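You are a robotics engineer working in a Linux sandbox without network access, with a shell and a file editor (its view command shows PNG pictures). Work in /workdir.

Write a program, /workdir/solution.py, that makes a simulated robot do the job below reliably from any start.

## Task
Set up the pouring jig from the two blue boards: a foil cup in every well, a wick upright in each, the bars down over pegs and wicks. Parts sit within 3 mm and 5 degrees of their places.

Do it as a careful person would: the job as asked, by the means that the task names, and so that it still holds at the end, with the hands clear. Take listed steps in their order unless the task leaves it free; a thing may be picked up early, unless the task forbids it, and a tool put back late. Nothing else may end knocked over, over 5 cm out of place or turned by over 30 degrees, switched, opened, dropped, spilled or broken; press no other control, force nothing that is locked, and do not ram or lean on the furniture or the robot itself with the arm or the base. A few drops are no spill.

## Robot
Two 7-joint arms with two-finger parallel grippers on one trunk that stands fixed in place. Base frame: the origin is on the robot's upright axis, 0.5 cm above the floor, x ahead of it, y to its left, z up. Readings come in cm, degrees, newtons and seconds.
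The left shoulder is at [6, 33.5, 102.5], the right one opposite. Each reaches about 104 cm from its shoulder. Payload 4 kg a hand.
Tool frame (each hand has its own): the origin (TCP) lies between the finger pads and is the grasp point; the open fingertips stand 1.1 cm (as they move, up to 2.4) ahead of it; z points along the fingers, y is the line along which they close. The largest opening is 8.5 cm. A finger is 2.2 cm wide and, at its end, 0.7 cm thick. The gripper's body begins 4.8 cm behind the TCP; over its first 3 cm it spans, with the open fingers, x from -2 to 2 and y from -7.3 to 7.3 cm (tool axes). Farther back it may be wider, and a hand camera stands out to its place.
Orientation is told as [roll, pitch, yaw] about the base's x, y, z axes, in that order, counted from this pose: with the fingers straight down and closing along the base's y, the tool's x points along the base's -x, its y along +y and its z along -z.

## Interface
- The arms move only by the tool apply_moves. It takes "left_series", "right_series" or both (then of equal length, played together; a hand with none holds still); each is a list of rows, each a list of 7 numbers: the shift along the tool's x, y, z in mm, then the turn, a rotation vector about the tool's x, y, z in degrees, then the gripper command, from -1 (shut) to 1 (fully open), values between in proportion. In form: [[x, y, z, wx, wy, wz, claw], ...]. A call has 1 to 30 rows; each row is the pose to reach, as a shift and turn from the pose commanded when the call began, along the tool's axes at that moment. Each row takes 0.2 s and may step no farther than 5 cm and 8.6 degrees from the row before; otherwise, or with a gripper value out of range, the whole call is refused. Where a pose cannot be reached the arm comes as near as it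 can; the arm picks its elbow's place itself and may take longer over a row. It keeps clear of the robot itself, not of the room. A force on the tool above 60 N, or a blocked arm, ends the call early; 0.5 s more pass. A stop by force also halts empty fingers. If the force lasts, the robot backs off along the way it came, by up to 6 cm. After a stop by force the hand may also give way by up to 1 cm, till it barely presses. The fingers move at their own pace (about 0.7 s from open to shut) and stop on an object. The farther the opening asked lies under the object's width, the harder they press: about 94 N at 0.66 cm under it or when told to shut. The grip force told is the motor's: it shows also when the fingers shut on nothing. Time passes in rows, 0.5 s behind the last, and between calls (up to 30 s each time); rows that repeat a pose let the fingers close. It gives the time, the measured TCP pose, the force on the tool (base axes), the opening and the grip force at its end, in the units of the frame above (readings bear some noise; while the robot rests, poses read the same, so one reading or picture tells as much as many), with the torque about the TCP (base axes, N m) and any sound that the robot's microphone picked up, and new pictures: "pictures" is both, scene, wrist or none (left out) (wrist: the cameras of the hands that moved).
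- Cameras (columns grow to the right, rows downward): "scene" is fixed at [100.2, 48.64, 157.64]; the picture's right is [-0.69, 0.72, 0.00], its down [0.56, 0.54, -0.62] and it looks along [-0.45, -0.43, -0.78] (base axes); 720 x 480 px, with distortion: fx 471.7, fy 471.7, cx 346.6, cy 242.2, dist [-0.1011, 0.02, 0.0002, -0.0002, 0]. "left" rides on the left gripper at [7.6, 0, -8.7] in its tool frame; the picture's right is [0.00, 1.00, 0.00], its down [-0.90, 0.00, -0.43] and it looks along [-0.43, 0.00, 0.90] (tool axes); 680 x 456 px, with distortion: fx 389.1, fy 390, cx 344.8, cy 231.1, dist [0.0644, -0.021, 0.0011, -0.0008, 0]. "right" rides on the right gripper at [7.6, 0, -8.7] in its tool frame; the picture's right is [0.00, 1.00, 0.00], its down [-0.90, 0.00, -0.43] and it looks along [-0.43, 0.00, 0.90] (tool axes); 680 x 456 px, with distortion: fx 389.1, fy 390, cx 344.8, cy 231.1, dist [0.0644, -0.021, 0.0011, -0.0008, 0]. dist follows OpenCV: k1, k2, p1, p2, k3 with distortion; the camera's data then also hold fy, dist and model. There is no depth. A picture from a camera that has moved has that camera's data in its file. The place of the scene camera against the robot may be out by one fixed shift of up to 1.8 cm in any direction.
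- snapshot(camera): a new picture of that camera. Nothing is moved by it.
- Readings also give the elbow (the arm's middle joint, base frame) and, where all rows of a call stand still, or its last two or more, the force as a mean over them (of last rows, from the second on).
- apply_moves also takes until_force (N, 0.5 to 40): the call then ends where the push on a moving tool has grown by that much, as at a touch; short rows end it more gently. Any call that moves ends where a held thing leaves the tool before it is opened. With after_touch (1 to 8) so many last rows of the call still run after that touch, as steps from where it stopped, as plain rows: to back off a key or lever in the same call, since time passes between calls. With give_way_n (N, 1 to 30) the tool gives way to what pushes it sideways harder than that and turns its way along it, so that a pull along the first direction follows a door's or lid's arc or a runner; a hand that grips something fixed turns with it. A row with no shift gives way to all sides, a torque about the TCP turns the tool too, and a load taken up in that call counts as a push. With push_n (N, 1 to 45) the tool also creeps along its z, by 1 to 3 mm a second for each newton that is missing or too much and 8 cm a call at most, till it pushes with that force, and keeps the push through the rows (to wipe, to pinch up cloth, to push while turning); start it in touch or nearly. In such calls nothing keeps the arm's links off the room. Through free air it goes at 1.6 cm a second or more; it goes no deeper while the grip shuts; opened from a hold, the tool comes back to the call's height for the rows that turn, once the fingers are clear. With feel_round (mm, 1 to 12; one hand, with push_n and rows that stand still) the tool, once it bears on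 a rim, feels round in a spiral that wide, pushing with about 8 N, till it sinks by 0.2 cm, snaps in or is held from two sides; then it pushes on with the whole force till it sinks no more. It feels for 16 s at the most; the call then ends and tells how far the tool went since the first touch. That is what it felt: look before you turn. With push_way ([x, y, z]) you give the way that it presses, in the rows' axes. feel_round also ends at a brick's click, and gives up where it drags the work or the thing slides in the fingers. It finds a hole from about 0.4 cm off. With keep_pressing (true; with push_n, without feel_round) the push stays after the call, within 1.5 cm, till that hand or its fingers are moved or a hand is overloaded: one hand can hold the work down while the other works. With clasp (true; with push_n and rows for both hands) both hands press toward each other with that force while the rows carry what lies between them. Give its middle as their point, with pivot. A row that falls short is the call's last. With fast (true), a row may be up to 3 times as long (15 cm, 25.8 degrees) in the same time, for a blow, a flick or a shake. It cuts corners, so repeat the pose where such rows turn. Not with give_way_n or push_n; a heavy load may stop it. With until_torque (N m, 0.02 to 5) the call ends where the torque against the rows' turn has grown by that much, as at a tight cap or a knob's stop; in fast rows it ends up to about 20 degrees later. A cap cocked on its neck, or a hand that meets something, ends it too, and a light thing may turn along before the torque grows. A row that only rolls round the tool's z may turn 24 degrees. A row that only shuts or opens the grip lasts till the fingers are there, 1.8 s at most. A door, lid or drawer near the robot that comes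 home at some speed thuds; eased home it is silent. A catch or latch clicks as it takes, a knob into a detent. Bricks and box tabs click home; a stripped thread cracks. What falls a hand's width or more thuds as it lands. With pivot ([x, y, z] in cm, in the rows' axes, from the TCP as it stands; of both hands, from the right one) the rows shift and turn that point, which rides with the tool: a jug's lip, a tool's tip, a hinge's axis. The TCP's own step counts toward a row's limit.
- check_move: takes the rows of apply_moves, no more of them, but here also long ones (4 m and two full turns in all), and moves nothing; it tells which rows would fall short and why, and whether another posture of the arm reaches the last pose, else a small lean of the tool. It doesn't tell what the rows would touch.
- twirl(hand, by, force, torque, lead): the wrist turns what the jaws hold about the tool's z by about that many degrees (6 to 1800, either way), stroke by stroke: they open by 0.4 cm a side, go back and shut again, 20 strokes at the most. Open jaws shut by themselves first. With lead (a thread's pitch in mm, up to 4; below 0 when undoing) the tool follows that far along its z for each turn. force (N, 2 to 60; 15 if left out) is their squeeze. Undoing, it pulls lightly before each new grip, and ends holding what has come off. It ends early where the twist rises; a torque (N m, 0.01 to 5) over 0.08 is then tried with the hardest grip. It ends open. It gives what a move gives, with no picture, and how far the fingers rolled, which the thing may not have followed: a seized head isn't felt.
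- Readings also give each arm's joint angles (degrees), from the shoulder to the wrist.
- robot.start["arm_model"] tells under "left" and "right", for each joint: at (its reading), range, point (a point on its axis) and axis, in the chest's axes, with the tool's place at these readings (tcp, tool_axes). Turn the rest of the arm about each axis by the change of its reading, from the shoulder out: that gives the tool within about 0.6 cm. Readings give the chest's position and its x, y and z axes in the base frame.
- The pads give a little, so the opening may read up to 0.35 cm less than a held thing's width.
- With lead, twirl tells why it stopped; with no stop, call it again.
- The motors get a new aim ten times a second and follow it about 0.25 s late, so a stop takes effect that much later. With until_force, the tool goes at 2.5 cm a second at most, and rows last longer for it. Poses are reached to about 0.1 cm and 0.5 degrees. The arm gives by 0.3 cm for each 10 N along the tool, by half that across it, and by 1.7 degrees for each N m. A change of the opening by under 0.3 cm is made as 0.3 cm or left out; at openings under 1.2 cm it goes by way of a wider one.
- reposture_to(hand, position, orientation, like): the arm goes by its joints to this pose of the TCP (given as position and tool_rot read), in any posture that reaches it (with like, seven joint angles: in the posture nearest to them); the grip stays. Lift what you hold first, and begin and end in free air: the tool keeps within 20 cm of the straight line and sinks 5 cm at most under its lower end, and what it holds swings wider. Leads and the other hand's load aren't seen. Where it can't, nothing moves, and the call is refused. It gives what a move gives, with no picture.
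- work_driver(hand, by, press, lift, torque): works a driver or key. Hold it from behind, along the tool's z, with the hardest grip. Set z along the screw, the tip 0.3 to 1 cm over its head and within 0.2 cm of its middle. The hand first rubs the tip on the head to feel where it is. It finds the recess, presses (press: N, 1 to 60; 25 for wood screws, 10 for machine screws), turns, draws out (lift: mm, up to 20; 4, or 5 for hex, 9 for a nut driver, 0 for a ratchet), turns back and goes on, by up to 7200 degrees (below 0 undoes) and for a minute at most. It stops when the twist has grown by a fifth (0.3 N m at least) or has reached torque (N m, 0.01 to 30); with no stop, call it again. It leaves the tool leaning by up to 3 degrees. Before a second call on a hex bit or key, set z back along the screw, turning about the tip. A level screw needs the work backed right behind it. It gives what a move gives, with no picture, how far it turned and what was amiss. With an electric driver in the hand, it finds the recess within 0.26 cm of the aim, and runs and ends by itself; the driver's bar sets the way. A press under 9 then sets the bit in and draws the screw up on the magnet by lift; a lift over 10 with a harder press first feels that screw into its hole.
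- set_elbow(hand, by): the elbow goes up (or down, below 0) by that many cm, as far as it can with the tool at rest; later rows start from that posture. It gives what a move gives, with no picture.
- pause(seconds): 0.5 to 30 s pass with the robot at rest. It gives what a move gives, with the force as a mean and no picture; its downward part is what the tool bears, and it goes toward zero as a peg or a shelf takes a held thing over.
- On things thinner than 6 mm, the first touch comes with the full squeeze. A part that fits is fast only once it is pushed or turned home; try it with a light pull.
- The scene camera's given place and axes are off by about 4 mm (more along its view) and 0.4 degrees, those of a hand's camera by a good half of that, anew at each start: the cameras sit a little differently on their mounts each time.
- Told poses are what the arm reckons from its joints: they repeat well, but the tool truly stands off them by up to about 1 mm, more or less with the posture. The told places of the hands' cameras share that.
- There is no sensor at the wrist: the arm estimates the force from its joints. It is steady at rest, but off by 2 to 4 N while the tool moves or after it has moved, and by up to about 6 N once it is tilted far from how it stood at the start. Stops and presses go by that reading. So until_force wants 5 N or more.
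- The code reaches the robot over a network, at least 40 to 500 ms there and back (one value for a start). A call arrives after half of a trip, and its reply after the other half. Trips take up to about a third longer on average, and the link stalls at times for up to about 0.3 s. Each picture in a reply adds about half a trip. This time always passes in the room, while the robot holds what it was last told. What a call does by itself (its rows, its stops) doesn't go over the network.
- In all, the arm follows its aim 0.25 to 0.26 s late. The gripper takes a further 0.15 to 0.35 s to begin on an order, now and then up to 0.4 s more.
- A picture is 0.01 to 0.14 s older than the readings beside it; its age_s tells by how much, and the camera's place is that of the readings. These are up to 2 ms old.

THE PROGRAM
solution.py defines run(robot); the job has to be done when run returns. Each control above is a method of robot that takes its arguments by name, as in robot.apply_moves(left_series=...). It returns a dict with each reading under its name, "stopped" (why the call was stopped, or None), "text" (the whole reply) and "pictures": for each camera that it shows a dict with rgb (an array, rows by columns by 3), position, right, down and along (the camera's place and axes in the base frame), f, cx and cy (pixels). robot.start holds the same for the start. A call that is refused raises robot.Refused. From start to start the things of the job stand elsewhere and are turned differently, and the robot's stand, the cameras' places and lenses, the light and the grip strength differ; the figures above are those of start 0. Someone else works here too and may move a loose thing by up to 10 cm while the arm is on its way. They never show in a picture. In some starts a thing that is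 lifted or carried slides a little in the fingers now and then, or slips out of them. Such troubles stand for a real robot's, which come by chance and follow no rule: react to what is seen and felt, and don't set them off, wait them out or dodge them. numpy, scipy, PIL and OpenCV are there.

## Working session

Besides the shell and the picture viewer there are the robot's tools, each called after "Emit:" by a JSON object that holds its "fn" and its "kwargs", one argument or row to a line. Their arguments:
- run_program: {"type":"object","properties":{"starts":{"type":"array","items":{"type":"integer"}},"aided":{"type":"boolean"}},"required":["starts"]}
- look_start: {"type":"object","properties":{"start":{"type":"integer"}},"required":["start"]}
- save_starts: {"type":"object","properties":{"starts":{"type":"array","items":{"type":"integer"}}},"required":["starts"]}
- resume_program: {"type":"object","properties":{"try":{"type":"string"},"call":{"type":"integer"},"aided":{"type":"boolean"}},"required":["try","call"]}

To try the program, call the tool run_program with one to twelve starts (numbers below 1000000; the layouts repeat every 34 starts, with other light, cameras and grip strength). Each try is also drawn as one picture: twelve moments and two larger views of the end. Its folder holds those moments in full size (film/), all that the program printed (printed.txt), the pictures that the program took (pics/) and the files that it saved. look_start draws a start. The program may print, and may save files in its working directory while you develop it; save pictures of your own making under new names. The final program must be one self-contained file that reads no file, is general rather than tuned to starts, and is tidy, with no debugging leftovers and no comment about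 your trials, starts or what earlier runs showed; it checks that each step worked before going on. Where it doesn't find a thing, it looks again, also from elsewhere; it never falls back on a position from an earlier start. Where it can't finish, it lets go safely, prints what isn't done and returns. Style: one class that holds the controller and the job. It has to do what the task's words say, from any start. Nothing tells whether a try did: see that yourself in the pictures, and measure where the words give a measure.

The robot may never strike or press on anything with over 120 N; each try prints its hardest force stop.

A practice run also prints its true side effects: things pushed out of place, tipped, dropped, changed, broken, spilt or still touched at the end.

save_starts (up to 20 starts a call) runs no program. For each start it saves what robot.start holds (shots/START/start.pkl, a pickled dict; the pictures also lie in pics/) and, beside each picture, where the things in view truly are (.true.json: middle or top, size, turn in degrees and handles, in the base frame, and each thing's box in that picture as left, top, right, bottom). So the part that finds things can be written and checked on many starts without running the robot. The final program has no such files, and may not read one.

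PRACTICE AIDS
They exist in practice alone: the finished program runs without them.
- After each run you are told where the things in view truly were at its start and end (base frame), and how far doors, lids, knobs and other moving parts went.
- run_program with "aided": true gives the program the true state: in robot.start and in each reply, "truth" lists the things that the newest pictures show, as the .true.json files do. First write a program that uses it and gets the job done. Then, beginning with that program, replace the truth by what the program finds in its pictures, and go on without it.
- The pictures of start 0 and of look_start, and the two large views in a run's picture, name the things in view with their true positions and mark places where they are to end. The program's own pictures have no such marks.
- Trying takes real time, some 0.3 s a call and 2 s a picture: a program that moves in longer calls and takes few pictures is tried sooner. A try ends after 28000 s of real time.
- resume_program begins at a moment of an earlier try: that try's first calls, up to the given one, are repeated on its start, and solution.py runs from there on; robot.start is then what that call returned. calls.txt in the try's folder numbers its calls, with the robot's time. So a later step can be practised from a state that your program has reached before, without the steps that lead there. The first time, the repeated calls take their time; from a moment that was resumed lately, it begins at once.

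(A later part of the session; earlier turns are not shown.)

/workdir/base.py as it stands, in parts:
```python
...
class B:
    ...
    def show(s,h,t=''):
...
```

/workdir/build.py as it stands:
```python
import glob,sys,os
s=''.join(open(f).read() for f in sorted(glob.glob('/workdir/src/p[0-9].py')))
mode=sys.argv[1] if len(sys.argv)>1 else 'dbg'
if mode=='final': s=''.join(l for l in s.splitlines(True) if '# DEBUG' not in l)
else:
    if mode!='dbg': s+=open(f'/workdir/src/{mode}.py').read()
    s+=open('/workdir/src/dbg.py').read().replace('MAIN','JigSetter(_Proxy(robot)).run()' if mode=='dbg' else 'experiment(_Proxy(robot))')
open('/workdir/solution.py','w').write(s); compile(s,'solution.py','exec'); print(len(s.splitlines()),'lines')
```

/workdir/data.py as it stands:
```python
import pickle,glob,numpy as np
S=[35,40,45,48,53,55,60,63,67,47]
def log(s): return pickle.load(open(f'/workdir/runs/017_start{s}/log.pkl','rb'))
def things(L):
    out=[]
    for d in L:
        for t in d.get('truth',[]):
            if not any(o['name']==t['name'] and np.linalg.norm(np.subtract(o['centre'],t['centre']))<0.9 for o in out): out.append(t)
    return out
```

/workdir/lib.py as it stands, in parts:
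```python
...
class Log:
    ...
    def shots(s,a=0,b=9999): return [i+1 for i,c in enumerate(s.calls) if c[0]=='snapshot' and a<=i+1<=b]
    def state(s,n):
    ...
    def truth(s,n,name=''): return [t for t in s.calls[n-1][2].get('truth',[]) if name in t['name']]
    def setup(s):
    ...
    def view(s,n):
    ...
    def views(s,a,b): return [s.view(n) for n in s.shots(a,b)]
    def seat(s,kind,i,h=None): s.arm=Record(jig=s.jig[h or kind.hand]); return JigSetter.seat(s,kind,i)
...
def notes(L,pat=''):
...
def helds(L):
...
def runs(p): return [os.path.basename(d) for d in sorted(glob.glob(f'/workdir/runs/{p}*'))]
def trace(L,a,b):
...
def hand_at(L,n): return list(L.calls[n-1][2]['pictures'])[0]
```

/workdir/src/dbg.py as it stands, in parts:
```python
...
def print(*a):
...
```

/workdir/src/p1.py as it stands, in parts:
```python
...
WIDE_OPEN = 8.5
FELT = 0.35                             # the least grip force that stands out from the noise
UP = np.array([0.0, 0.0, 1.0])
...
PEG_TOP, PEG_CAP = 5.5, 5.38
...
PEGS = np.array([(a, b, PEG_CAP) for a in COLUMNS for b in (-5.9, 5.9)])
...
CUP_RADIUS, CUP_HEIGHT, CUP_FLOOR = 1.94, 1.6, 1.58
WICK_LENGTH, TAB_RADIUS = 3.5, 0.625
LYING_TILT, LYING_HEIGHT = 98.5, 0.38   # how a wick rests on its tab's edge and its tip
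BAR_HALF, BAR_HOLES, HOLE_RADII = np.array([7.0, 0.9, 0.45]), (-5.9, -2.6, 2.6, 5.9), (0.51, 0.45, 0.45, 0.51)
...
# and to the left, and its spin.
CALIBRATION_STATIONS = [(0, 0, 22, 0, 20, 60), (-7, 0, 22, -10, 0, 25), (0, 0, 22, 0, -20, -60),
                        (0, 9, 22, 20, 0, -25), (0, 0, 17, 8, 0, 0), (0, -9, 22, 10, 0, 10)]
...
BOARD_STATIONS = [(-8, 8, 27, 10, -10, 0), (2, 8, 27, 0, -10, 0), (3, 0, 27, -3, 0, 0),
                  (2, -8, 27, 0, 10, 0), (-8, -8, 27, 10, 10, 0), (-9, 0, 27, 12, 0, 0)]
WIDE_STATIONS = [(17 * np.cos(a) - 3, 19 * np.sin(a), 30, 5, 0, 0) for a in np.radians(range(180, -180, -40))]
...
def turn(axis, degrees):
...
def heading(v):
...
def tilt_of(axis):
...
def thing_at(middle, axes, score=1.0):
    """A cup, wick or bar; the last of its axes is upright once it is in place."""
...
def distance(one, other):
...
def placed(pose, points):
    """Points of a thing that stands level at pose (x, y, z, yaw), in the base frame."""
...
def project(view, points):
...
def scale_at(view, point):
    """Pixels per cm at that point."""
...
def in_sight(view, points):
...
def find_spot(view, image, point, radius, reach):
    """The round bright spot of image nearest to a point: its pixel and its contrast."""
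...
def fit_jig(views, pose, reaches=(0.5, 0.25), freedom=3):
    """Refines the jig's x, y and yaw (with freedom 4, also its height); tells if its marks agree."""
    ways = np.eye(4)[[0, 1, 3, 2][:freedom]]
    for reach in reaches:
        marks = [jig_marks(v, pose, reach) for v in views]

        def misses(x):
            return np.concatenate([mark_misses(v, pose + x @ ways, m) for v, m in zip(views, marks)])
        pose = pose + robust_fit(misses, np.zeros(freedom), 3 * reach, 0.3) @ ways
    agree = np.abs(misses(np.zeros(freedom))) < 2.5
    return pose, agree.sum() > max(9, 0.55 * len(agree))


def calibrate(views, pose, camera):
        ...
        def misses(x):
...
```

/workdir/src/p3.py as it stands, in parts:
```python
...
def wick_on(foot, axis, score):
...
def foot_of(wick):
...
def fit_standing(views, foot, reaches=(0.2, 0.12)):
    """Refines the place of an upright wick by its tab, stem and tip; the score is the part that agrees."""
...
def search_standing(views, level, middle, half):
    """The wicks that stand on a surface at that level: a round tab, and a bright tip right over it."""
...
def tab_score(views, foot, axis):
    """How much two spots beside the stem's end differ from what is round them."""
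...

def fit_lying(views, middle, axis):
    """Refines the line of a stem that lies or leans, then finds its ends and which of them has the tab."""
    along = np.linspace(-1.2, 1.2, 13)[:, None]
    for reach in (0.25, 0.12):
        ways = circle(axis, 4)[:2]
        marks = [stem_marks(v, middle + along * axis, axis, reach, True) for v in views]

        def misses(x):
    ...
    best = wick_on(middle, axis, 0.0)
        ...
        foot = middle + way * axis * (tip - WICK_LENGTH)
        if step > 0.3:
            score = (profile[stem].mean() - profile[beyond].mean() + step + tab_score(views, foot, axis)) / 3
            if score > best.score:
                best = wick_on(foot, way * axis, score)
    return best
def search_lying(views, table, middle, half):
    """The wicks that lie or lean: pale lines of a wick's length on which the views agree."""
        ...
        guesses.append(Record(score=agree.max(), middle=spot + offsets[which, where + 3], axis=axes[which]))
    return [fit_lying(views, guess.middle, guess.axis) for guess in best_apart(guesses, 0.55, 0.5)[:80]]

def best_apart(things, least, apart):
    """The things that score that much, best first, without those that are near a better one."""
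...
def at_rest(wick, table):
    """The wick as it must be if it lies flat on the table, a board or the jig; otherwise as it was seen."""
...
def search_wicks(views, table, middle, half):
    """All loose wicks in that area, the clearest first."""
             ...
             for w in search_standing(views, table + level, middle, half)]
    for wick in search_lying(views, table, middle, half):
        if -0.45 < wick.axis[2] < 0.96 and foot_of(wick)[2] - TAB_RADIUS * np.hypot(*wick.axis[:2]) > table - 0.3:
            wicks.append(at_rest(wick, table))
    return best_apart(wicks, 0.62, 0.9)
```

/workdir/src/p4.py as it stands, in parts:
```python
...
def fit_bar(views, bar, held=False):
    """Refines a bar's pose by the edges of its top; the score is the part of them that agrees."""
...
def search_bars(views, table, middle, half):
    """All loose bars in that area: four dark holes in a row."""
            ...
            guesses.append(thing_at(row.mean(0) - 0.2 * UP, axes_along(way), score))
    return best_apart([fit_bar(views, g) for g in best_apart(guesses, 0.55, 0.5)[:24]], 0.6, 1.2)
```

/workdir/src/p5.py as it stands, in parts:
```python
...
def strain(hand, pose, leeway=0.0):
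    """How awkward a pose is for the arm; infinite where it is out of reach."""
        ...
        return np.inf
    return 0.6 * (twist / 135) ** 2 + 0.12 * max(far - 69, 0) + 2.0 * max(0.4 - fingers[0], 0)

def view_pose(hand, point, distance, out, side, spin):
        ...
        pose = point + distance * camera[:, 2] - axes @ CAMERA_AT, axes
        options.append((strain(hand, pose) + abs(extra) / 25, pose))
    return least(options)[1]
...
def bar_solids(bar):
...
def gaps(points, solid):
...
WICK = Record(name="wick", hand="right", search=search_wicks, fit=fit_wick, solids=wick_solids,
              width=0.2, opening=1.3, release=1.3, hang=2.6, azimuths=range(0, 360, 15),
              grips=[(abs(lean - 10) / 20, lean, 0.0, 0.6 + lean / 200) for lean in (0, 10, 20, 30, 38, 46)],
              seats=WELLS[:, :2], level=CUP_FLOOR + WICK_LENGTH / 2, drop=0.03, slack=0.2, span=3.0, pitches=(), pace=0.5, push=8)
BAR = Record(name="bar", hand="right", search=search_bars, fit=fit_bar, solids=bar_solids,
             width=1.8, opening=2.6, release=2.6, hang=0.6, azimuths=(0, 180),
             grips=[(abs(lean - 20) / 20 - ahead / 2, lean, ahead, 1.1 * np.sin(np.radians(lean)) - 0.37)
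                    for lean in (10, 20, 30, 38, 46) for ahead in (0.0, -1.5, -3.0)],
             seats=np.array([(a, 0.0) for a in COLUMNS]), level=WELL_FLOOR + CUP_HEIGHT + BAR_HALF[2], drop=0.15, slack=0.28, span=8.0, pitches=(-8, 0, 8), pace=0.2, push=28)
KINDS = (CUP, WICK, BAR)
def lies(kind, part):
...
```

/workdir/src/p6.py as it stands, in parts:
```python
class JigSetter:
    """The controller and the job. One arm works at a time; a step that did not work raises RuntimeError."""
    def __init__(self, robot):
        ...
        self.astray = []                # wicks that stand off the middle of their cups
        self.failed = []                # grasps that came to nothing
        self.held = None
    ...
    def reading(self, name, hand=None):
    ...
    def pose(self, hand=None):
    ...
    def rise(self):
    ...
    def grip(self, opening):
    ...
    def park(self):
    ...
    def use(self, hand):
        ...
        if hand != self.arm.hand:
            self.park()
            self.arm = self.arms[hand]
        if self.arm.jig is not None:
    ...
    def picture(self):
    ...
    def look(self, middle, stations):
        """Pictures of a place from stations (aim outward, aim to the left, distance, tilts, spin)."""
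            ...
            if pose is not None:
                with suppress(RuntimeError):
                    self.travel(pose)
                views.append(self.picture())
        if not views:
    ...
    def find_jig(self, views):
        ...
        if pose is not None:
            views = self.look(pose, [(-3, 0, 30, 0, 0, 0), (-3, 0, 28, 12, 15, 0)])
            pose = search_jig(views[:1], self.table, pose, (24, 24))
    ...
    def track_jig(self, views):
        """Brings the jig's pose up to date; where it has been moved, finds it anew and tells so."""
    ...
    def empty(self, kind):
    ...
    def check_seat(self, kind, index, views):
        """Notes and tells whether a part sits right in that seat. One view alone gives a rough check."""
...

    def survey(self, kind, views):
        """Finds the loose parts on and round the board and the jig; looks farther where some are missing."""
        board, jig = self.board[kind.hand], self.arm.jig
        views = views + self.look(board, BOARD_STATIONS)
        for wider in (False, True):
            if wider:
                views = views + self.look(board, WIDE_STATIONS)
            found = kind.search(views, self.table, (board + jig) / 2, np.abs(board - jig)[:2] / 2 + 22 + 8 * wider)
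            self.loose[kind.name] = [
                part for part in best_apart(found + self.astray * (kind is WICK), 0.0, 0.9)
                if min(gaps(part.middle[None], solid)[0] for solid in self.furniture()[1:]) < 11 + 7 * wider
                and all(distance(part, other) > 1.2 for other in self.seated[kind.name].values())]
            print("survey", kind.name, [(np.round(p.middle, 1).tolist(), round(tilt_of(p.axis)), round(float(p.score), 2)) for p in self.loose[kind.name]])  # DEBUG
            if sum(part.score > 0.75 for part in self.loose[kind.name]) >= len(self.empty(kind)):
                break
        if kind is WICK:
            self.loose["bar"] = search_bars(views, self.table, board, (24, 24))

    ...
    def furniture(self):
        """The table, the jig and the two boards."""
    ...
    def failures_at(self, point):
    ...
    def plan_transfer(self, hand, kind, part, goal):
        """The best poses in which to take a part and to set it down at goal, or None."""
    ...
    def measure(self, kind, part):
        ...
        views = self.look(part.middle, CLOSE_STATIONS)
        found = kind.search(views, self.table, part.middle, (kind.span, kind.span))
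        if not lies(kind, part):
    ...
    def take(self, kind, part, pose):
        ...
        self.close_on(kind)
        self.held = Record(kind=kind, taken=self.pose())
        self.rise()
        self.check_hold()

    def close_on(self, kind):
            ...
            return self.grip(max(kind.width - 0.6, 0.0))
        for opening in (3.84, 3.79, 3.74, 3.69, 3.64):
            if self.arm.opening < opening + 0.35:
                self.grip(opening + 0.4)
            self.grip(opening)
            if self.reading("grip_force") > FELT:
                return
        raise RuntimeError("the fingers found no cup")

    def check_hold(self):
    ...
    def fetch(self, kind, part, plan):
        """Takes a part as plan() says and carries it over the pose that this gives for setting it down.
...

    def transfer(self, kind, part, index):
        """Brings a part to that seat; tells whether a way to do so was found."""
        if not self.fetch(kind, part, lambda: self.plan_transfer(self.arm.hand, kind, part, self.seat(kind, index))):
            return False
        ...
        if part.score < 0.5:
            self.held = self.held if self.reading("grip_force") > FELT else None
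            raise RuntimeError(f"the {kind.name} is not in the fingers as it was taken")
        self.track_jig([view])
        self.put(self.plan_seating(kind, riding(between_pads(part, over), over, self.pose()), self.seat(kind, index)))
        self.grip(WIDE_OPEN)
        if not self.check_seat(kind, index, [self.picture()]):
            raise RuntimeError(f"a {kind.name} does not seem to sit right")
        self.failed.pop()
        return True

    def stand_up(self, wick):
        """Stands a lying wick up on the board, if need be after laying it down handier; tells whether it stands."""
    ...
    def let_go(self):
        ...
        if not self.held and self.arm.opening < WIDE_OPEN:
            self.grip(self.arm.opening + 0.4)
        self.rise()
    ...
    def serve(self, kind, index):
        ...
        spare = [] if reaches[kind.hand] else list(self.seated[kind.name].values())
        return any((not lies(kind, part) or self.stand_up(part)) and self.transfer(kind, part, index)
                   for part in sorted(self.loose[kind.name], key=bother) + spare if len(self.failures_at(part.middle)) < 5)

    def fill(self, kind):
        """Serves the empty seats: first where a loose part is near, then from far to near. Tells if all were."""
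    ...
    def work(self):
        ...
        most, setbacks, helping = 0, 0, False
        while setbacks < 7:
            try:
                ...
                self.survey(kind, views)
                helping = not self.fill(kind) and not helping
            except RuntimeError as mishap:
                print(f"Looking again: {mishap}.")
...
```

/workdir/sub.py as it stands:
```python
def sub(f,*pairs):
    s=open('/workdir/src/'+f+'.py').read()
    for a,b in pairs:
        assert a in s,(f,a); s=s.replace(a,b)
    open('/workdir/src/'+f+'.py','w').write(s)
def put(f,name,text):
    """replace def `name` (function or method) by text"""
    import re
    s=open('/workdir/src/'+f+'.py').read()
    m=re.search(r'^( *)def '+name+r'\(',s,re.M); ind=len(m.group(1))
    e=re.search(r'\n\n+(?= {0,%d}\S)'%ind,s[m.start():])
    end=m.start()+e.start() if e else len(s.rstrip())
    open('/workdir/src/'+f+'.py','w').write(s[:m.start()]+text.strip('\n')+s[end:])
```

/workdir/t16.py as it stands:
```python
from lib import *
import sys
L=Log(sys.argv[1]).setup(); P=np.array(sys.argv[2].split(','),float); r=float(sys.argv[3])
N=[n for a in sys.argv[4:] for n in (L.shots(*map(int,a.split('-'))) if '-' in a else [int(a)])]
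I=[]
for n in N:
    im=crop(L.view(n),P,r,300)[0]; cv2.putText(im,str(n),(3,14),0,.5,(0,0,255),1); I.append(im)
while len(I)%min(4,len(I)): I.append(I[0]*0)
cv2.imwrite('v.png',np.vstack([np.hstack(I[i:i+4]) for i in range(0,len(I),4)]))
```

View /workdir/v.png

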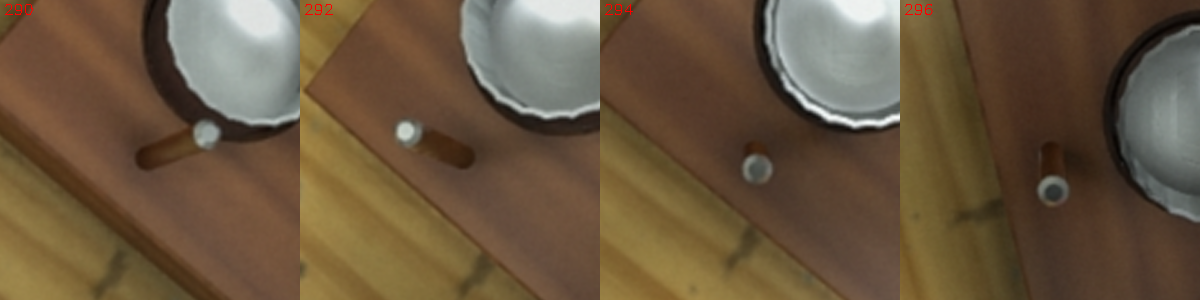

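```bash
cd /workdir && cat > t28.py <<'E'
from lib import *
L=Log('020_start135').setup(); tb=L.jig['right'][2]; print(tb,L.board,L.jig)
for n,t in notes(L,'Looking'):
    N=L.shots(n-5,n); V=[L.view(k) for k in N]
    P=np.array([74.9,-17.4,76.1]) if V[0].eye[1]>-30 else np.array([56.8,-39.1,77.4])
    print(n,N,P,[(np.round(w.middle,1),round(tilt_of(w.axis)),round(w.score,2)) for w in sorted(search_lying(V,tb,P,(3,3))+search_standing(V,tb,P,(3,3)),key=lambda w:-w.score)[:3]])
E
python3 t28.py; python3 t16.py 020_start135 74.9,-17.4,76.1 4 505-510; cp v.png v1.png;  python3 t16.py 020_start135 56.8,-39.1,77 5 586 588 584; python3 -c "
import cv2,numpy as np; cv2.imwrite('v.png',np.vstack([cv2.imread('v1.png'),cv2.imread('v.png')]))"
```

```text
75.7223182044424 {'left': array([ 67.7 ,  22.7 ,  75.67, -94.5 ]), 'right': array([ 66.8 , -32.3 ,  75.67, -91.5 ])} {'left': array([ 68.78,  -2.81,  75.67, -91.34]), 'right': array([ 68.83,  -2.77,  75.72, -91.3 ])}
510 [506, 508, 510] [ 74.9 -17.4  76.1] [(array([ 75. , -17.2,  76.2]), 83, np.float64(0.81)), (array([ 75. , -17.2,  76.2]), 82, np.float64(0.8)), (array([ 74.9, -17.5,  77.5]), 119, np.float64(0.61))]
564 [560, 562, 564] [ 74.9 -17.4  76.1] [(array([ 75. , -17.2,  76.2]), 83, np.float64(0.81)), (array([ 75. , -17.2,  76.2]), 81, np.float64(0.79)), (array([ 74.9, -18.5,  76.8]), 118, np.float64(0.35))]
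618 [614, 616, 618] [ 74.9 -17.4  76.1] [(array([ 75. , -17.2,  76.2]), 82, np.float64(0.79)), (array([ 75. , -17.9,  76.6]), 124, np.float64(0.66)), (array([ 75. , -17.9,  76.4]), 117, np.float64(0.65))]
672 [668, 670, 672] [ 74.9 -17.4  76.1] [(array([ 75. , -17.3,  76.1]), 81, np.float64(0.75)), (array([ 75. , -17.8,  76.3]), 122, np.float64(0.61)), (array([ 74.9, -18.5,  76.7]), 120, np.float64(0.38))]
722 [718, 720, 722] [ 74.9 -17.4  76.1] [(array([ 75. , -17.4,  76.1]), 80, np.float64(0.75)), (array([ 75. , -17.3,  76.1]), 81, np.float64(0.74)), (array([ 74.9, -18.4,  76.7]), 122, np.float64(0.42))]
803 [799, 801, 803] [ 74.9 -17.4  76.1] [(array([ 74.9, -17.4,  76. ]), 81, np.float64(0.76)), (array([ 74.9, -17.8,  76.2]), 88, np.float64(0.75)), (array([ 74.9, -17.3,  76. ]), 81, np.float64(0.75))]
833 [829, 831, 833] [ 74.9 -17.4  76.1] [(array([ 74.9, -17.4,  76. ]), 82, np.float64(0.74)), (array([ 74.9, -17.4,  76.1]), 84, np.float64(0.73)), (array([ 75.3, -17. ,  77.9]), 62, np.float64(0.61))]
```

View /workdir/v.png

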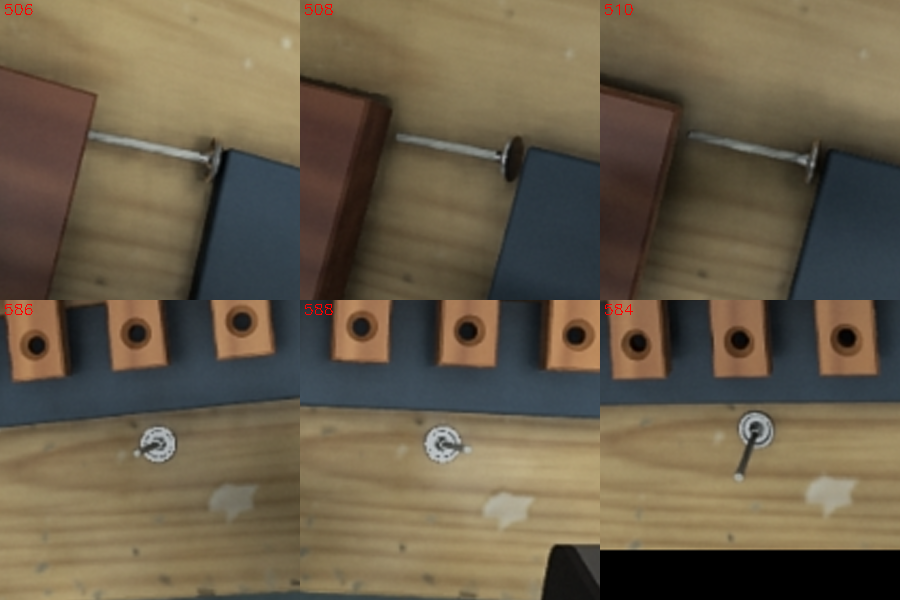

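```bash
cd /workdir && grep "survey wick" runs/020_start135/notes.txt | sed -n '3,8p' | cut -c1-250; cat > t28.py <<'E'
from lib import *
L=Log('020_start135').setup(); tb=L.jig['right'][2]
V=L.views(567,606); print(len(V))
P=np.array([56.8,-39.1,tb])
b,j=L.board['right'],L.jig['right']
for VV in (V[:11],V):
  print([(np.round(w.middle,1),round(w.score,2)) for w in search_standing(VV,tb,(b+j)/2,np.abs(b-j)[:2]/2+30) if distance(w,wick_on(P,UP,1))<1], fit_standing(VV,P).score)
for v in V:
    if in_sight(v,P): print(round(scale_at(v,P)),round(fit_standing([v],P).score,2),end=' | ')
E
python3 t28.py
```

```text
[534] survey wick [([56.9, -39.1, 77.5], 0, 0.85), ([75.0, -17.5, 76.1], 98, 0.7)]
[552] survey wick [([56.9, -39.1, 77.5], 0, 0.79), ([75.0, -17.5, 76.1], 98, 0.73)]
[588] survey wick [([56.9, -39.1, 77.5], 0, 0.8), ([75.0, -17.6, 76.1], 98, 0.71), ([83.4, -7.5, 78.4], 51, 0.63)]
[606] survey wick [([56.9, -39.1, 77.5], 0, 0.78), ([75.0, -17.5, 76.1], 98, 0.75)]
[642] survey wick [([56.9, -39.1, 77.5], 0, 0.84), ([75.0, -17.5, 76.1], 99, 0.72)]
[660] survey wick [([56.9, -39.1, 77.5], 0, 0.79), ([75.0, -17.4, 76.1], 98, 0.75)]
20
[(array([ 56.9, -39.1,  77.5]), np.float64(0.8))] 0.8195488721804511
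[(array([ 56.9, -39.1,  77.5]), np.float64(0.78))] 0.7786885245901639
13 0.27 | 14 0.89 | 13 0.97 | 14 0.94 | 12 0.67 | 12 0.83 | 12 0.92 | 
```

```bash
cd /workdir && cat >> lib.py <<'E'
def planner(L,h='right'):
    j=JigSetter.__new__(JigSetter); j.arm=Record(hand=h,jig=L.jig[h],camera=L.camera[h]); j.table=L.jig[h][2]; j.board=L.board
    j.loose={k.name:[] for k in KINDS}; j.seated={k.name:{} for k in KINDS}; j.failed=[]; j.held=None; j.astray=[]
    return j
E
cat > t28.py <<'E'
from lib import *
L=Log('020_start135').setup(); j=planner(L); tb=j.table
V=L.views(567,606)
j.loose['bar']=search_bars(V,tb,L.board['right'],(24,24)); print([(b.middle,b.score) for b in j.loose['bar']])
w=wick_on(np.array([56.9,-39.1,tb]),UP,1)
for i in range(8): print(i,j.seat(WICK,i).middle,j.plan_transfer('right',WICK,w,j.seat(WICK,i)) is not None)
trace(L,607,618)
E
python3 t28.py | cut -c1-250 | grep -v pic
```

```text
[(array([ 66.7 , -32.65,  77.72]), np.float64(0.9179875947622329)), (array([ 66.63, -36.05,  77.72]), np.float64(0.8988416988416988)), (array([ 66.55, -39.46,  77.74]), np.float64(0.8873581847649918)), (array([ 66.48, -42.86,  77.72]), np.float64(0.8
0 [66.43  5.98 79.05] False
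1 [71.62  5.87 79.05] False
2 [66.29  0.19 79.05] False
3 [71.49  0.07 79.05] False
4 [66.16 -5.61 79.05] False
5 [71.36 -5.73 79.05] False
6 [ 66.03 -11.41  79.05] False
7 [ 71.23 -11.53  79.05] False
607 r 5 8.5 [ 52.49 -35.8   86.38] [  19.   28. -178.] F [-3. -2.  0.] w 8.53 0.0 
609 r 7 8.5 [ 51.83 -41.51  86.4 ] [-20.  28. 165.] F [-3.  1. -1.] w 8.53 0.1 
611 r 4 8.5 [ 54.22 -38.86  87.38] [ -0.  18. 174.] F [-2. -1. -1.] w 8.53 0.1 
613 r 8 8.5 [ 69.64 -15.82  86.44] [  19.   28. -159.] F [-3. -1.  1.] w 8.53 0.1 
615 r 7 8.5 [ 70.92 -21.43  86.45] [ -19.   28. -175.] F [-2. -0.  1.] w 8.53 0.1 
617 r 4 8.5 [ 72.36 -18.14  87.54] [   0.   17. -167.] F [-2.  0.  0.] w 8.53 0.0 
     Looking again: a wick is not where it was seen.
```

```bash
cd /workdir && cat > t28.py <<'E'
from lib import *
L=Log('020_start135').setup(); j=planner(L); tb=j.table
V=L.views(567,606)
for b in search_bars(V,tb,L.board['right'],(24,24)): print(b.middle,round(b.score,2),round(heading(b.axes[:,0])),round(tilt_of(b.axis)))
E
python3 t28.py | cut -c1-250 | grep -v pic
```

```text
[ 66.7  -32.65  77.72] 0.92 -1 0
[ 66.63 -36.05  77.72] 0.9 179 0
[ 66.55 -39.46  77.74] 0.89 -1 0
[ 66.48 -42.86  77.72] 0.88 179 0
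[ 63.29 -39.37  77.68] 0.61 179 0
```

```bash
cd /workdir && awk -F'[][]' '$2>300 && $2<640' runs/020_start68/notes.txt | grep -v "sits bar\|sits wick\|^\[[0-9]*\] held" | grep -v "sits cup . 5 .* \(1.0\|0.9[0-9]*\)$" | cut -c1-170 | head -48
```

```text
[313] sits cup 0 5 [-0.01  0.77 -0.63] 10.4 0.31
[313] sits cup 1 5 [ 0.16  0.65 -0.75] 7.4 0.38
[313] sits cup 2 5 [ 0.04  0.2  -0.11] 18.3 0.25
[313] sits cup 3 5 [-0.16 -0.05  0.31] 22.3 0.28
[313] sits cup 4 5 [0.25 0.29 0.02] 23.8 0.18
[313] sits cup 5 5 [-0.25  0.24  0.13] 10.0 0.22
[313] sits cup 6 5 [0.31 0.02 0.56] 23.5 0.17
[313] sits cup 7 5 [-0.17 -0.09 -0.25] 12.0 0.16
[324] sits cup 0 5 [0.06 0.04 0.61] 13.3 0.25
[324] sits cup 1 5 [ 0.19  0.49 -0.52] 8.8 0.29
[324] sits cup 2 5 [ 0.14  0.09 -0.14] 18.4 0.22
[324] sits cup 3 5 [-0.    0.06 -0.04] 10.9 0.18
[324] sits cup 4 5 [ 0.14 -0.03 -0.13] 15.8 0.13
[324] sits cup 5 5 [-0.   -0.12 -0.06] 7.4 0.17
[324] sits cup 6 5 [ 0.09 -0.06 -0.3 ] 13.2 0.2
[324] sits cup 7 5 [ 0.04 -0.19 -0.35] 5.4 0.26
[336] survey cup [([72.1, -3.4, 77.7], 0, 1.0), ([72.5, 8.0, 77.6], 1, 1.0), ([66.9, -3.2, 77.7], 0, 0.99), ([67.5, 14.3, 77.7], 0, 0.99), ([67.1, 2.6, 77.7], 1, 0.98), (
[344] approach cup [72.08 -3.42 77.66] 1.0 [0.04 0.03 0.03] 1.0 19
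[358] slid [72.57 -4.7  83.03] 0.0 0.96
[361] put cup [ 0.05 -0.   -0.01] [-0.9, -0.2, -1.5]
[365] sits cup 7 1 [ 0.44 -0.07 -0.04] 17.8 0.38
[365] Looking again: a cup does not seem to sit right.
[377] sits cup 0 5 [0.03 0.19 0.42] 19.0 0.34
[377] sits cup 1 5 [ 0.16  0.11 -0.1 ] 4.6 0.21
[377] sits cup 2 5 [ 0.28  0.13 -0.18] 16.4 0.22
[377] sits cup 3 5 [-0.1   0.05 -0.17] 13.4 0.21
[377] sits cup 4 5 [ 0.18  0.21 -0.14] 17.1 0.19
[377] sits cup 5 5 [-0.1   0.02  0.1 ] 13.4 0.21
[377] sits cup 6 5 [ 0.03 -0.15 -0.36] 10.1 0.23
[377] sits cup 7 5 [-0.05 -0.1  -0.24] 7.2 0.3
[389] survey cup [([72.1, -3.9, 78.0], 13, 1.0), ([72.5, 8.0, 77.7], 1, 0.99), ([66.9, -3.2, 77.7], 0, 0.99), ([67.1, 2.6, 77.7], 1, 0.98), ([67.6, 14.3, 77.6], 0, 0.98),
[399] sits cup 0 5 [-0.08  0.01  0.45] 10.4 0.14
[399] sits cup 1 5 [-0.03 -0.03  0.03] 6.4 0.23
[399] sits cup 2 5 [ 0.32  0.16 -0.1 ] 14.0 0.25
[399] sits cup 3 5 [-0.04  0.11 -0.12] 12.4 0.21
[399] sits cup 4 5 [ 0.03  0.08 -0.26] 12.3 0.18
[399] sits cup 5 5 [-0.24  0.13 -0.03] 20.2 0.18
[399] sits cup 6 5 [ 0.17 -0.14 -0.49] 8.1 0.17
[399] sits cup 7 5 [-0.03 -0.03 -0.23] 8.6 0.31
[411] sits cup 0 5 [-0.09  0.68 -0.76] 9.5 0.39
[411] sits cup 1 5 [ 0.14  0.48 -0.71] 7.5 0.41
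[411] sits cup 2 5 [ 0.01  0.43 -0.45] 16.9 0.63
[411] sits cup 3 5 [-0.24  0.22 -0.05] 20.6 0.38
[411] sits cup 4 5 [0.14 0.26 0.13] 15.7 0.21
[411] sits cup 5 5 [-0.26  0.21  0.29] 15.6 0.28
[411] sits cup 6 5 [ 0.19  0.49 -0.2 ] 13.5 0.42
[423] survey cup [([67.4, 8.3, 77.7], 0, 1.0), ([72.4, 2.3, 77.7], 0, 1.0), ([72.6, 8.1, 77.7], 0, 0.99), ([67.6, 14.3, 77.7], 0, 0.98), ([67.0, -3.2, 77.7], 0, 0.98), ([
[433] sits cup 0 5 [-0.12  0.67 -0.86] 11.8 0.46
```

```bash
cd /workdir && cat > t28.py <<'E'
from lib import *
import collections
C=collections.Counter(); W=collections.Counter()
def pegs(v,pose):
    P=placed(pose,PEGS); s=in_sight(v,P); a=0
    for p in P[s]:
        px,c=find_spot(v,v.blue,p,0.22,0.25); a+= c>0.04 and np.linalg.norm(px-project(v,p))<3
    return int(a),int(s.sum())
for r in ['020_start75','020_start81','020_start135','020_start76','019_start78','019_start87','019_start94']:
    L=Log(r).setup()
    for n,k,p in helds(L):
        v=L.view(n); pose=L.jig[hand_at(L,n)]
        f,ok=fit_jig([v],pose); C[pegs(v,f)+(bool(ok),)]+=1
        f,ok=fit_jig([v],pose+np.r_[turn(UP,pose[3])@[1.3,0,0],0])
        if np.linalg.norm((f-pose)[:2])>.2: W[pegs(v,f)+(bool(ok),)]+=1
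print(sorted(C.items())); print(sorted(W.items()))
E
python3 t28.py
```

```text
[((0, 2, True), 1), ((0, 3, True), 5), ((0, 4, True), 3), ((1, 1, False), 2), ((1, 1, True), 4), ((2, 2, True), 12), ((2, 3, True), 3), ((2, 4, True), 10), ((3, 3, True), 32), ((3, 4, True), 7), ((3, 5, True), 10), ((4, 4, True), 16), ((4, 5, True), 2), ((5, 5, True), 23), ((5, 6, True), 1), ((6, 6, True), 5)]
[((0, 1, False), 4), ((0, 1, True), 2), ((0, 2, False), 3), ((0, 2, True), 13), ((0, 3, False), 3), ((0, 3, True), 47), ((0, 4, False), 3), ((0, 4, True), 43), ((0, 5, True), 15), ((1, 3, True), 2), ((1, 4, True), 1)]
```

```bash
cd /workdir && cat > e.py <<'E'
from sub import *
sub('p1',('''    agree = np.abs(misses(np.zeros(freedom))) < 2.5
    return pose, agree.sum() > max(9, 0.55 * len(agree))''','''    agree = np.abs(misses(np.zeros(freedom))) < 2.5
    pegs = agree[np.concatenate([points[:, 2] == PEG_CAP for points, _, _ in marks])].reshape(-1, 2).all(1).sum()
    due = sum(in_sight(view, placed(pose, PEGS)).sum() for view in views)
    return pose, agree.sum() > max(9, 0.55 * len(agree)) and pegs > 0.4 * due'''),
('FELT = 0.35 ','FELT = 0.25 '))
sub('p4',('''    return best_apart([fit_bar(views, g) for g in best_apart(guesses, 0.55, 0.5)[:24]], 0.6, 1.2)''',
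'''    bars = []
    for bar in best_apart([fit_bar(views, g) for g in best_apart(guesses, 0.55, 0.5)[:24]], 0.6, 0.0):
        if all((np.abs((bar.middle - other.middle) @ other.axes) > 1.5 * BAR_HALF).any() for other in bars):
            bars.append(bar)
    return bars'''))
E
python3 e.py; cat > t28.py <<'E'
from lib import *
for r in ['020_start75','020_start81','020_start135','020_start76','019_start78','019_start87','019_start94']:
    L=Log(r).setup()
    for n,k,p in helds(L):
        v=L.view(n); pose=L.jig[hand_at(L,n)]
        f,ok=fit_jig([v],pose)
        if not ok: print(r,n,k.name,f,[t['centre'] for t in L.truth(n,'jig')])
E
python3 t28.py
```

```text
020_start75 105 cup [ 74.86  11.21  76.84 -85.5 ] [[74.7, 11.2, 79.6]]
020_start75 172 cup [ 74.89  11.29  76.84 -85.54] [[74.7, 11.2, 79.6]]
020_start81 176 cup [ 70.7   18.38  75.41 -86.13] [[70.6, 18.4, 78.1]]
020_start135 82 cup [ 68.92  -2.82  75.67 -91.4 ] [[68.8, -2.8, 78.4]]
020_start135 107 cup [ 68.93  -2.81  75.67 -91.33] [[68.8, -2.8, 78.4]]
020_start135 159 cup [ 68.93  -2.8   75.67 -91.32] [[68.8, -2.8, 78.4]]
020_start135 205 cup [ 68.94  -2.81  75.67 -91.29] [[68.8, -2.8, 78.4]]
020_start76 149 cup [ 63.23   6.45  76.16 -90.17] [[63.1, 6.5, 78.9]]
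020_start76 174 cup [ 63.24   6.49  76.16 -90.24] [[63.1, 6.5, 78.9]]
019_start87 76 cup [ 68.36 -14.52  76.   -16.17] [[68.3, -14.5, 78.8]]
019_start87 126 cup [ 68.34 -14.52  76.   -16.14] [[68.3, -14.5, 78.8]]
```

```bash
cd /workdir && cat > t29.py <<'E'
from lib import *
import sys
for r in [r for p in sys.argv[1:] for r in runs(p)]:
    try: L=Log(r)
    except Exception: continue
    for n,(nm,k,d) in enumerate(L.calls,1):
        if 'left the' in (d.get('stopped') or ''):
            h='left' if 'left_series' in k else 'right'; p=L.state(n-1)
            print(r,n,'w',p[h+'_gripper_width'],'rows',len(k.get(h+'_series',[])),d['stopped'][11:17],np.round(p[h+'_position'],1),'->',np.round(np.array(d[h+'_position'])-p[h+'_position'],1))
E
python3 t29.py 016 017 018 019 020
```

```text
019_start82 572 w 0.24 rows 9 row 6  [ 48.2 -24.9  79.3] -> [-0.1 -0.   6.5]
020_start70 221 w 4.11 rows 1 row 1  [58.4 32.4 79.7] -> [ 0.  -0.  -0.1]
020_start81 505 w 0.2 rows 7 row 5  [69.5  2.3 80.1] -> [-0.  -0.   4.9]
020_start81 769 w 1.82 rows 16 row 9  [ 70.1 -23.6  85.1] -> [-1.2 24.7 -0.1]
```

```bash
cd /workdir && cat > e.py <<'E'
from sub import *
sub('p1',('''CALIBRATION_STATIONS =''','''OVERHEAD_STATIONS = [(-3, 0, 30, 0, 0, 0), (-3, 0, 28, 12, 15, 0)]
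CALIBRATION_STATIONS ='''))
sub('p3',('''def fit_lying(views, middle, axis):
    """Refines the line of a stem that lies or leans, then finds its ends and which of them has the tab."""''',
'''def fit_lying(views, middle, axis, table=0.0):
    """Refines the line of a stem that lies or leans, then finds its ends and which of them has the tab."""'''),
('''        if step > 0.3:
            score = (profile[stem].mean() - profile[beyond].mean() + step + tab_score(views, foot, axis)) / 3
''','''        if step > 0.3 and foot[2] - TAB_RADIUS * np.hypot(*axis[:2]) > table - 0.3:
            score = (profile[stem].mean() - profile[beyond].mean() + step + tab_score(views, foot, axis)) / 3
            score += 0.1 * (abs(tilt_of(way * axis) - LYING_TILT) < 5)
'''),
('''fit_lying(views, guess.middle, guess.axis) for''','''fit_lying(views, guess.middle, guess.axis, table) for'''),
('''    for wick in search_lying(views, table, middle, half):
        if -0.45 < wick.axis[2] < 0.96 and foot_of(wick)[2] - TAB_RADIUS * np.hypot(*wick.axis[:2]) > table - 0.3:
            wicks.append(at_rest(wick, table))
''','''    wicks += [at_rest(w, table) for w in search_lying(views, table, middle, half) if -0.45 < w.axis[2] < 0.96]
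'''))
sub('p5',('''        options.append((strain(hand, pose) + abs(extra) / 25, pose))''','''        options.append((strain(hand, pose) + abs(extra) / 25, pose))'''),
('''2.0 * max(0.4 - fingers[0], 0)''','''3.0 * max(0.4 - fingers[0], 0)'''))
sub('p6',("self.look(pose, [(-3, 0, 30, 0, 0, 0), (-3, 0, 28, 12, 15, 0)])","self.look(pose, OVERHEAD_STATIONS)"),
('''            found = kind.search(views, self.table, (board + jig) / 2,''','''            found = self.search(kind, views, (board + jig) / 2,'''),
('''        found = kind.search(views, self.table, part.middle,''','''        found = self.search(kind, views, part.middle,'''),
('''    def survey(self''','''    def search(self, kind, views, middle, half):
        """The parts of that kind in an area, without the pegs that look like wicks."""
        return [part for part in kind.search(views, self.table, middle, half) if kind is not WICK
                or np.linalg.norm((placed(self.arm.jig, PEGS) - part.middle)[:, :2], axis=1).min() > 0.7 * part.axis[2]]

    def survey(self'''),
('''        self.held = Record(kind=kind, taken=self.pose())
        self.rise()''','''        self.held = Record(kind=kind, taken=self.pose())
        self.check_hold()
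        self.rise()'''),
('''        for opening in (3.84, 3.79, 3.74, 3.69, 3.64):
            if self.arm.opening < opening + 0.35:
                self.grip(opening + 0.4)
            self.grip(opening)
            if self.reading("grip_force") > FELT:
                return
        raise RuntimeError("the fingers found no cup")
''','''        for opening in (3.83, 3.79, 3.75, 3.72, 3.69):
            if self.arm.opening < opening + 0.35:
                self.grip(opening + 0.4)
            self.grip(opening)
            if self.feels():
                return
        raise RuntimeError("the fingers found no cup")

    def feels(self):
        """Tells whether the fingers press on something; a light touch needs several readings to show."""
        forces = [self.reading("grip_force")]
        while max(forces) < 2 * FELT and len(forces) < 5:
            self.state = self.robot.pause(seconds=0.5)
            forces.append(self.reading("grip_force"))
        return max(forces) >= 2 * FELT or np.mean(forces) > FELT
'''),
('''self.held if self.reading("grip_force") > FELT else None''','''self.held if self.feels() else None'''),
('''        self.track_jig([view])
''','''        jig, found = fit_jig([view], self.arm.jig)
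        if not found or np.abs(placed(jig, PEGS) - placed(self.arm.jig, PEGS)).max() > 0.2:
            self.track_jig(self.look(self.arm.jig, OVERHEAD_STATIONS))
'''),
('''            self.grip(self.arm.opening + 0.4)''','''            self.grip(min(self.reading("gripper_width") + 0.5, WIDE_OPEN))'''),
('''        self.park()
        for kind in KINDS:''','''        with suppress(RuntimeError):
            self.park()
        for kind in KINDS:'''),
('while setbacks < 7','while setbacks < 10'))
sub('p1',('''FELT = 0.25                             # the least grip force that stands out from the noise''','''FELT = 0.19                             # the least mean grip force that stands out from the noise'''))
E
python3 e.py; cat t23.py | head -30; cat > t28.py <<'E'
from lib import *
L=Log('020_start135').setup(); tb=L.jig['right'][2]
for n,t in notes(L,'Looking'):
    N=L.shots(n-5,n); V=[L.view(k) for k in N]
    P=np.array([74.9,-17.4,76.1])
    print(n,[(np.round(w.middle,1),round(tilt_of(w.axis)),float(round(w.score,2))) for w in search_wicks(V,tb,P,(3,3))])
E
python3 t28.py
```

```text
from lib import *
for d in ('019_start78','019_start94','019_start87'):
    L=Log(d).setup(); N=sorted({n for n,t in notes(L,'sits wick 0 [2-9]')}); W=[n for n,k,p in helds(L) if k is WICK]
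    for n in (max(m for m in N if m<W[0]),min(m for m in N if m>W[-1])):
        V=[L.view(m) for m in L.shots(0,n)[-5:]]; o=[]; t0=time.time()
        for i in range(8):
            s=L.seat(WICK,i); a=search_cup_floor(V,s); b=search_cup_floor(V,thing_at(s.middle+[.5,-.5,0],s.axes)); o.append('%.2f/%.2f:%.2f'%(a.score,b.score,distance(a,b)))
        print(d[9:],n,*o,round(time.time()-t0))
510 [(array([ 75. , -17.5,  76.1]), 99, 0.84)]
564 [(array([ 75. , -17.5,  76.1]), 99, 0.83)]
618 [(array([ 75. , -17.4,  76.1]), 98, 0.85)]
672 [(array([ 75. , -17.5,  76.1]), 99, 0.84)]
722 [(array([ 75. , -17.5,  76.1]), 99, 0.84)]
803 [(array([ 74.9, -17.8,  76.2]), 88, 0.75)]
833 [(array([ 74.9, -18.3,  76.1]), 99, 0.76)]
```

```bash
cd /workdir && cat > e.py <<'E'
from sub import *
put('p6','search','''
    def search(self, kind, views, middle, half):
        """The parts of that kind in an area, without the pegs that look like wicks."""
        pegs = placed(self.arm.jig, PEGS)
        return [part for part in kind.search(views, self.table, middle, half)
                if kind is not WICK or np.linalg.norm((pegs - part.middle)[:, :2], axis=1).min() > 0.7 * part.axis[2]]
''')
put('p6','survey','''
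    def survey(self, kind, views):
        """Finds the loose parts on and round the board and the jig; looks farther where some are missing."""
        board, jig = self.board[kind.hand], self.arm.jig
        for stations, margin in ((BOARD_STATIONS, 11), (WIDE_STATIONS, 18)):
            views = views + self.look(board, stations)
            for each in [kind] + [BAR] * (kind is WICK):
                found = self.search(each, views, (board + jig) / 2, np.abs(board - jig)[:2] / 2 + 12 + margin)
                self.loose[each.name] = [
                    part for part in best_apart(found + self.astray * (each is WICK), 0.0, 0.9)
                    if min(gaps(part.middle[None], solid)[0] for solid in self.furniture()[1:]) < margin
                    and all(distance(part, other) > 1.2 for other in self.seated[each.name].values())]
            print("survey", kind.name, [(np.round(p.middle, 1).tolist(), round(tilt_of(p.axis)), round(float(p.score), 2)) for p in self.loose[kind.name]])  # DEBUG
            if sum(part.score > 0.75 for part in self.loose[kind.name]) >= len(self.empty(kind)):
                break
        self.rests = self.rests or [thing_at(bar.middle, bar.axes) for bar in self.loose["bar"]]
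''')
sub('p6',('''        self.failed = []  ''','''        self.rests = []                 # where the bars lay at first
        self.failed = []  '''),
('''    def transfer(self, kind, part, index):
        """Brings a part to that seat; tells whether a way to do so was found."""
        if not self.fetch(kind, part, lambda: self.plan_transfer(self.arm.hand, kind, part, self.seat(kind, index))):''',
'''    def transfer(self, kind, part, goal):
        """Brings a part to the place that goal() gives; tells whether a way to do so was found."""
        if not self.fetch(kind, part, lambda: self.plan_transfer(self.arm.hand, kind, part, goal())):'''),
('''over, self.pose()), self.seat(kind, index)))
        self.grip(WIDE_OPEN)
        if not self.check_seat(kind, index, [self.picture()]):
            raise RuntimeError(f"a {kind.name} does not seem to sit right")
        self.failed.pop()
        return True''','''over, self.pose()), goal()))
        return True'''),
('''        return any((not lies(kind, part) or self.stand_up(part)) and self.transfer(kind, part, index)
                   for part in sorted(self.loose[kind.name], key=bother) + spare if len(self.failures_at(part.middle)) < 5)
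''','''        parts = [p for p in sorted(self.loose[kind.name], key=bother) + spare if len(self.failures_at(p.middle)) < 6]
        if not any((not lies(kind, part) or self.stand_up(part))
                   and self.transfer(kind, part, lambda: self.seat(kind, index)) for part in parts):
            return False
        self.grip(WIDE_OPEN)
        if not self.check_seat(kind, index, [self.picture()]):
            raise RuntimeError(f"a {kind.name} does not seem to sit right")
        self.failed.pop()
        return True

    def uncover(self, kind):
        """Takes back a bar that lies over a seat whose cup or wick is not right; tells whether there was one."""
        seats = np.array([self.seat(kind, index).middle for index in self.empty(kind)])
        bars = [bar for bar in self.loose["bar"] + list(self.seated["bar"].values())
                if gaps(seats, bar_solids(bar)[0]).min() < CUP_RADIUS and len(self.failures_at(bar.middle)) < 2]
        rests = [rest for rest in self.rests if all(distance(rest, bar) > 2.5 for bar in self.loose["bar"])]
        return any(self.transfer(BAR, bar, lambda: rest) for bar, rest in product(bars, rests))
'''),
('''                helping = not self.fill(kind) and not helping
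''','''                if kind is BAR or not self.uncover(kind):
                    helping = not self.fill(kind) and not helping
'''))
E
python3 e.py && python3 build.py
```

```text
1472 lines
```

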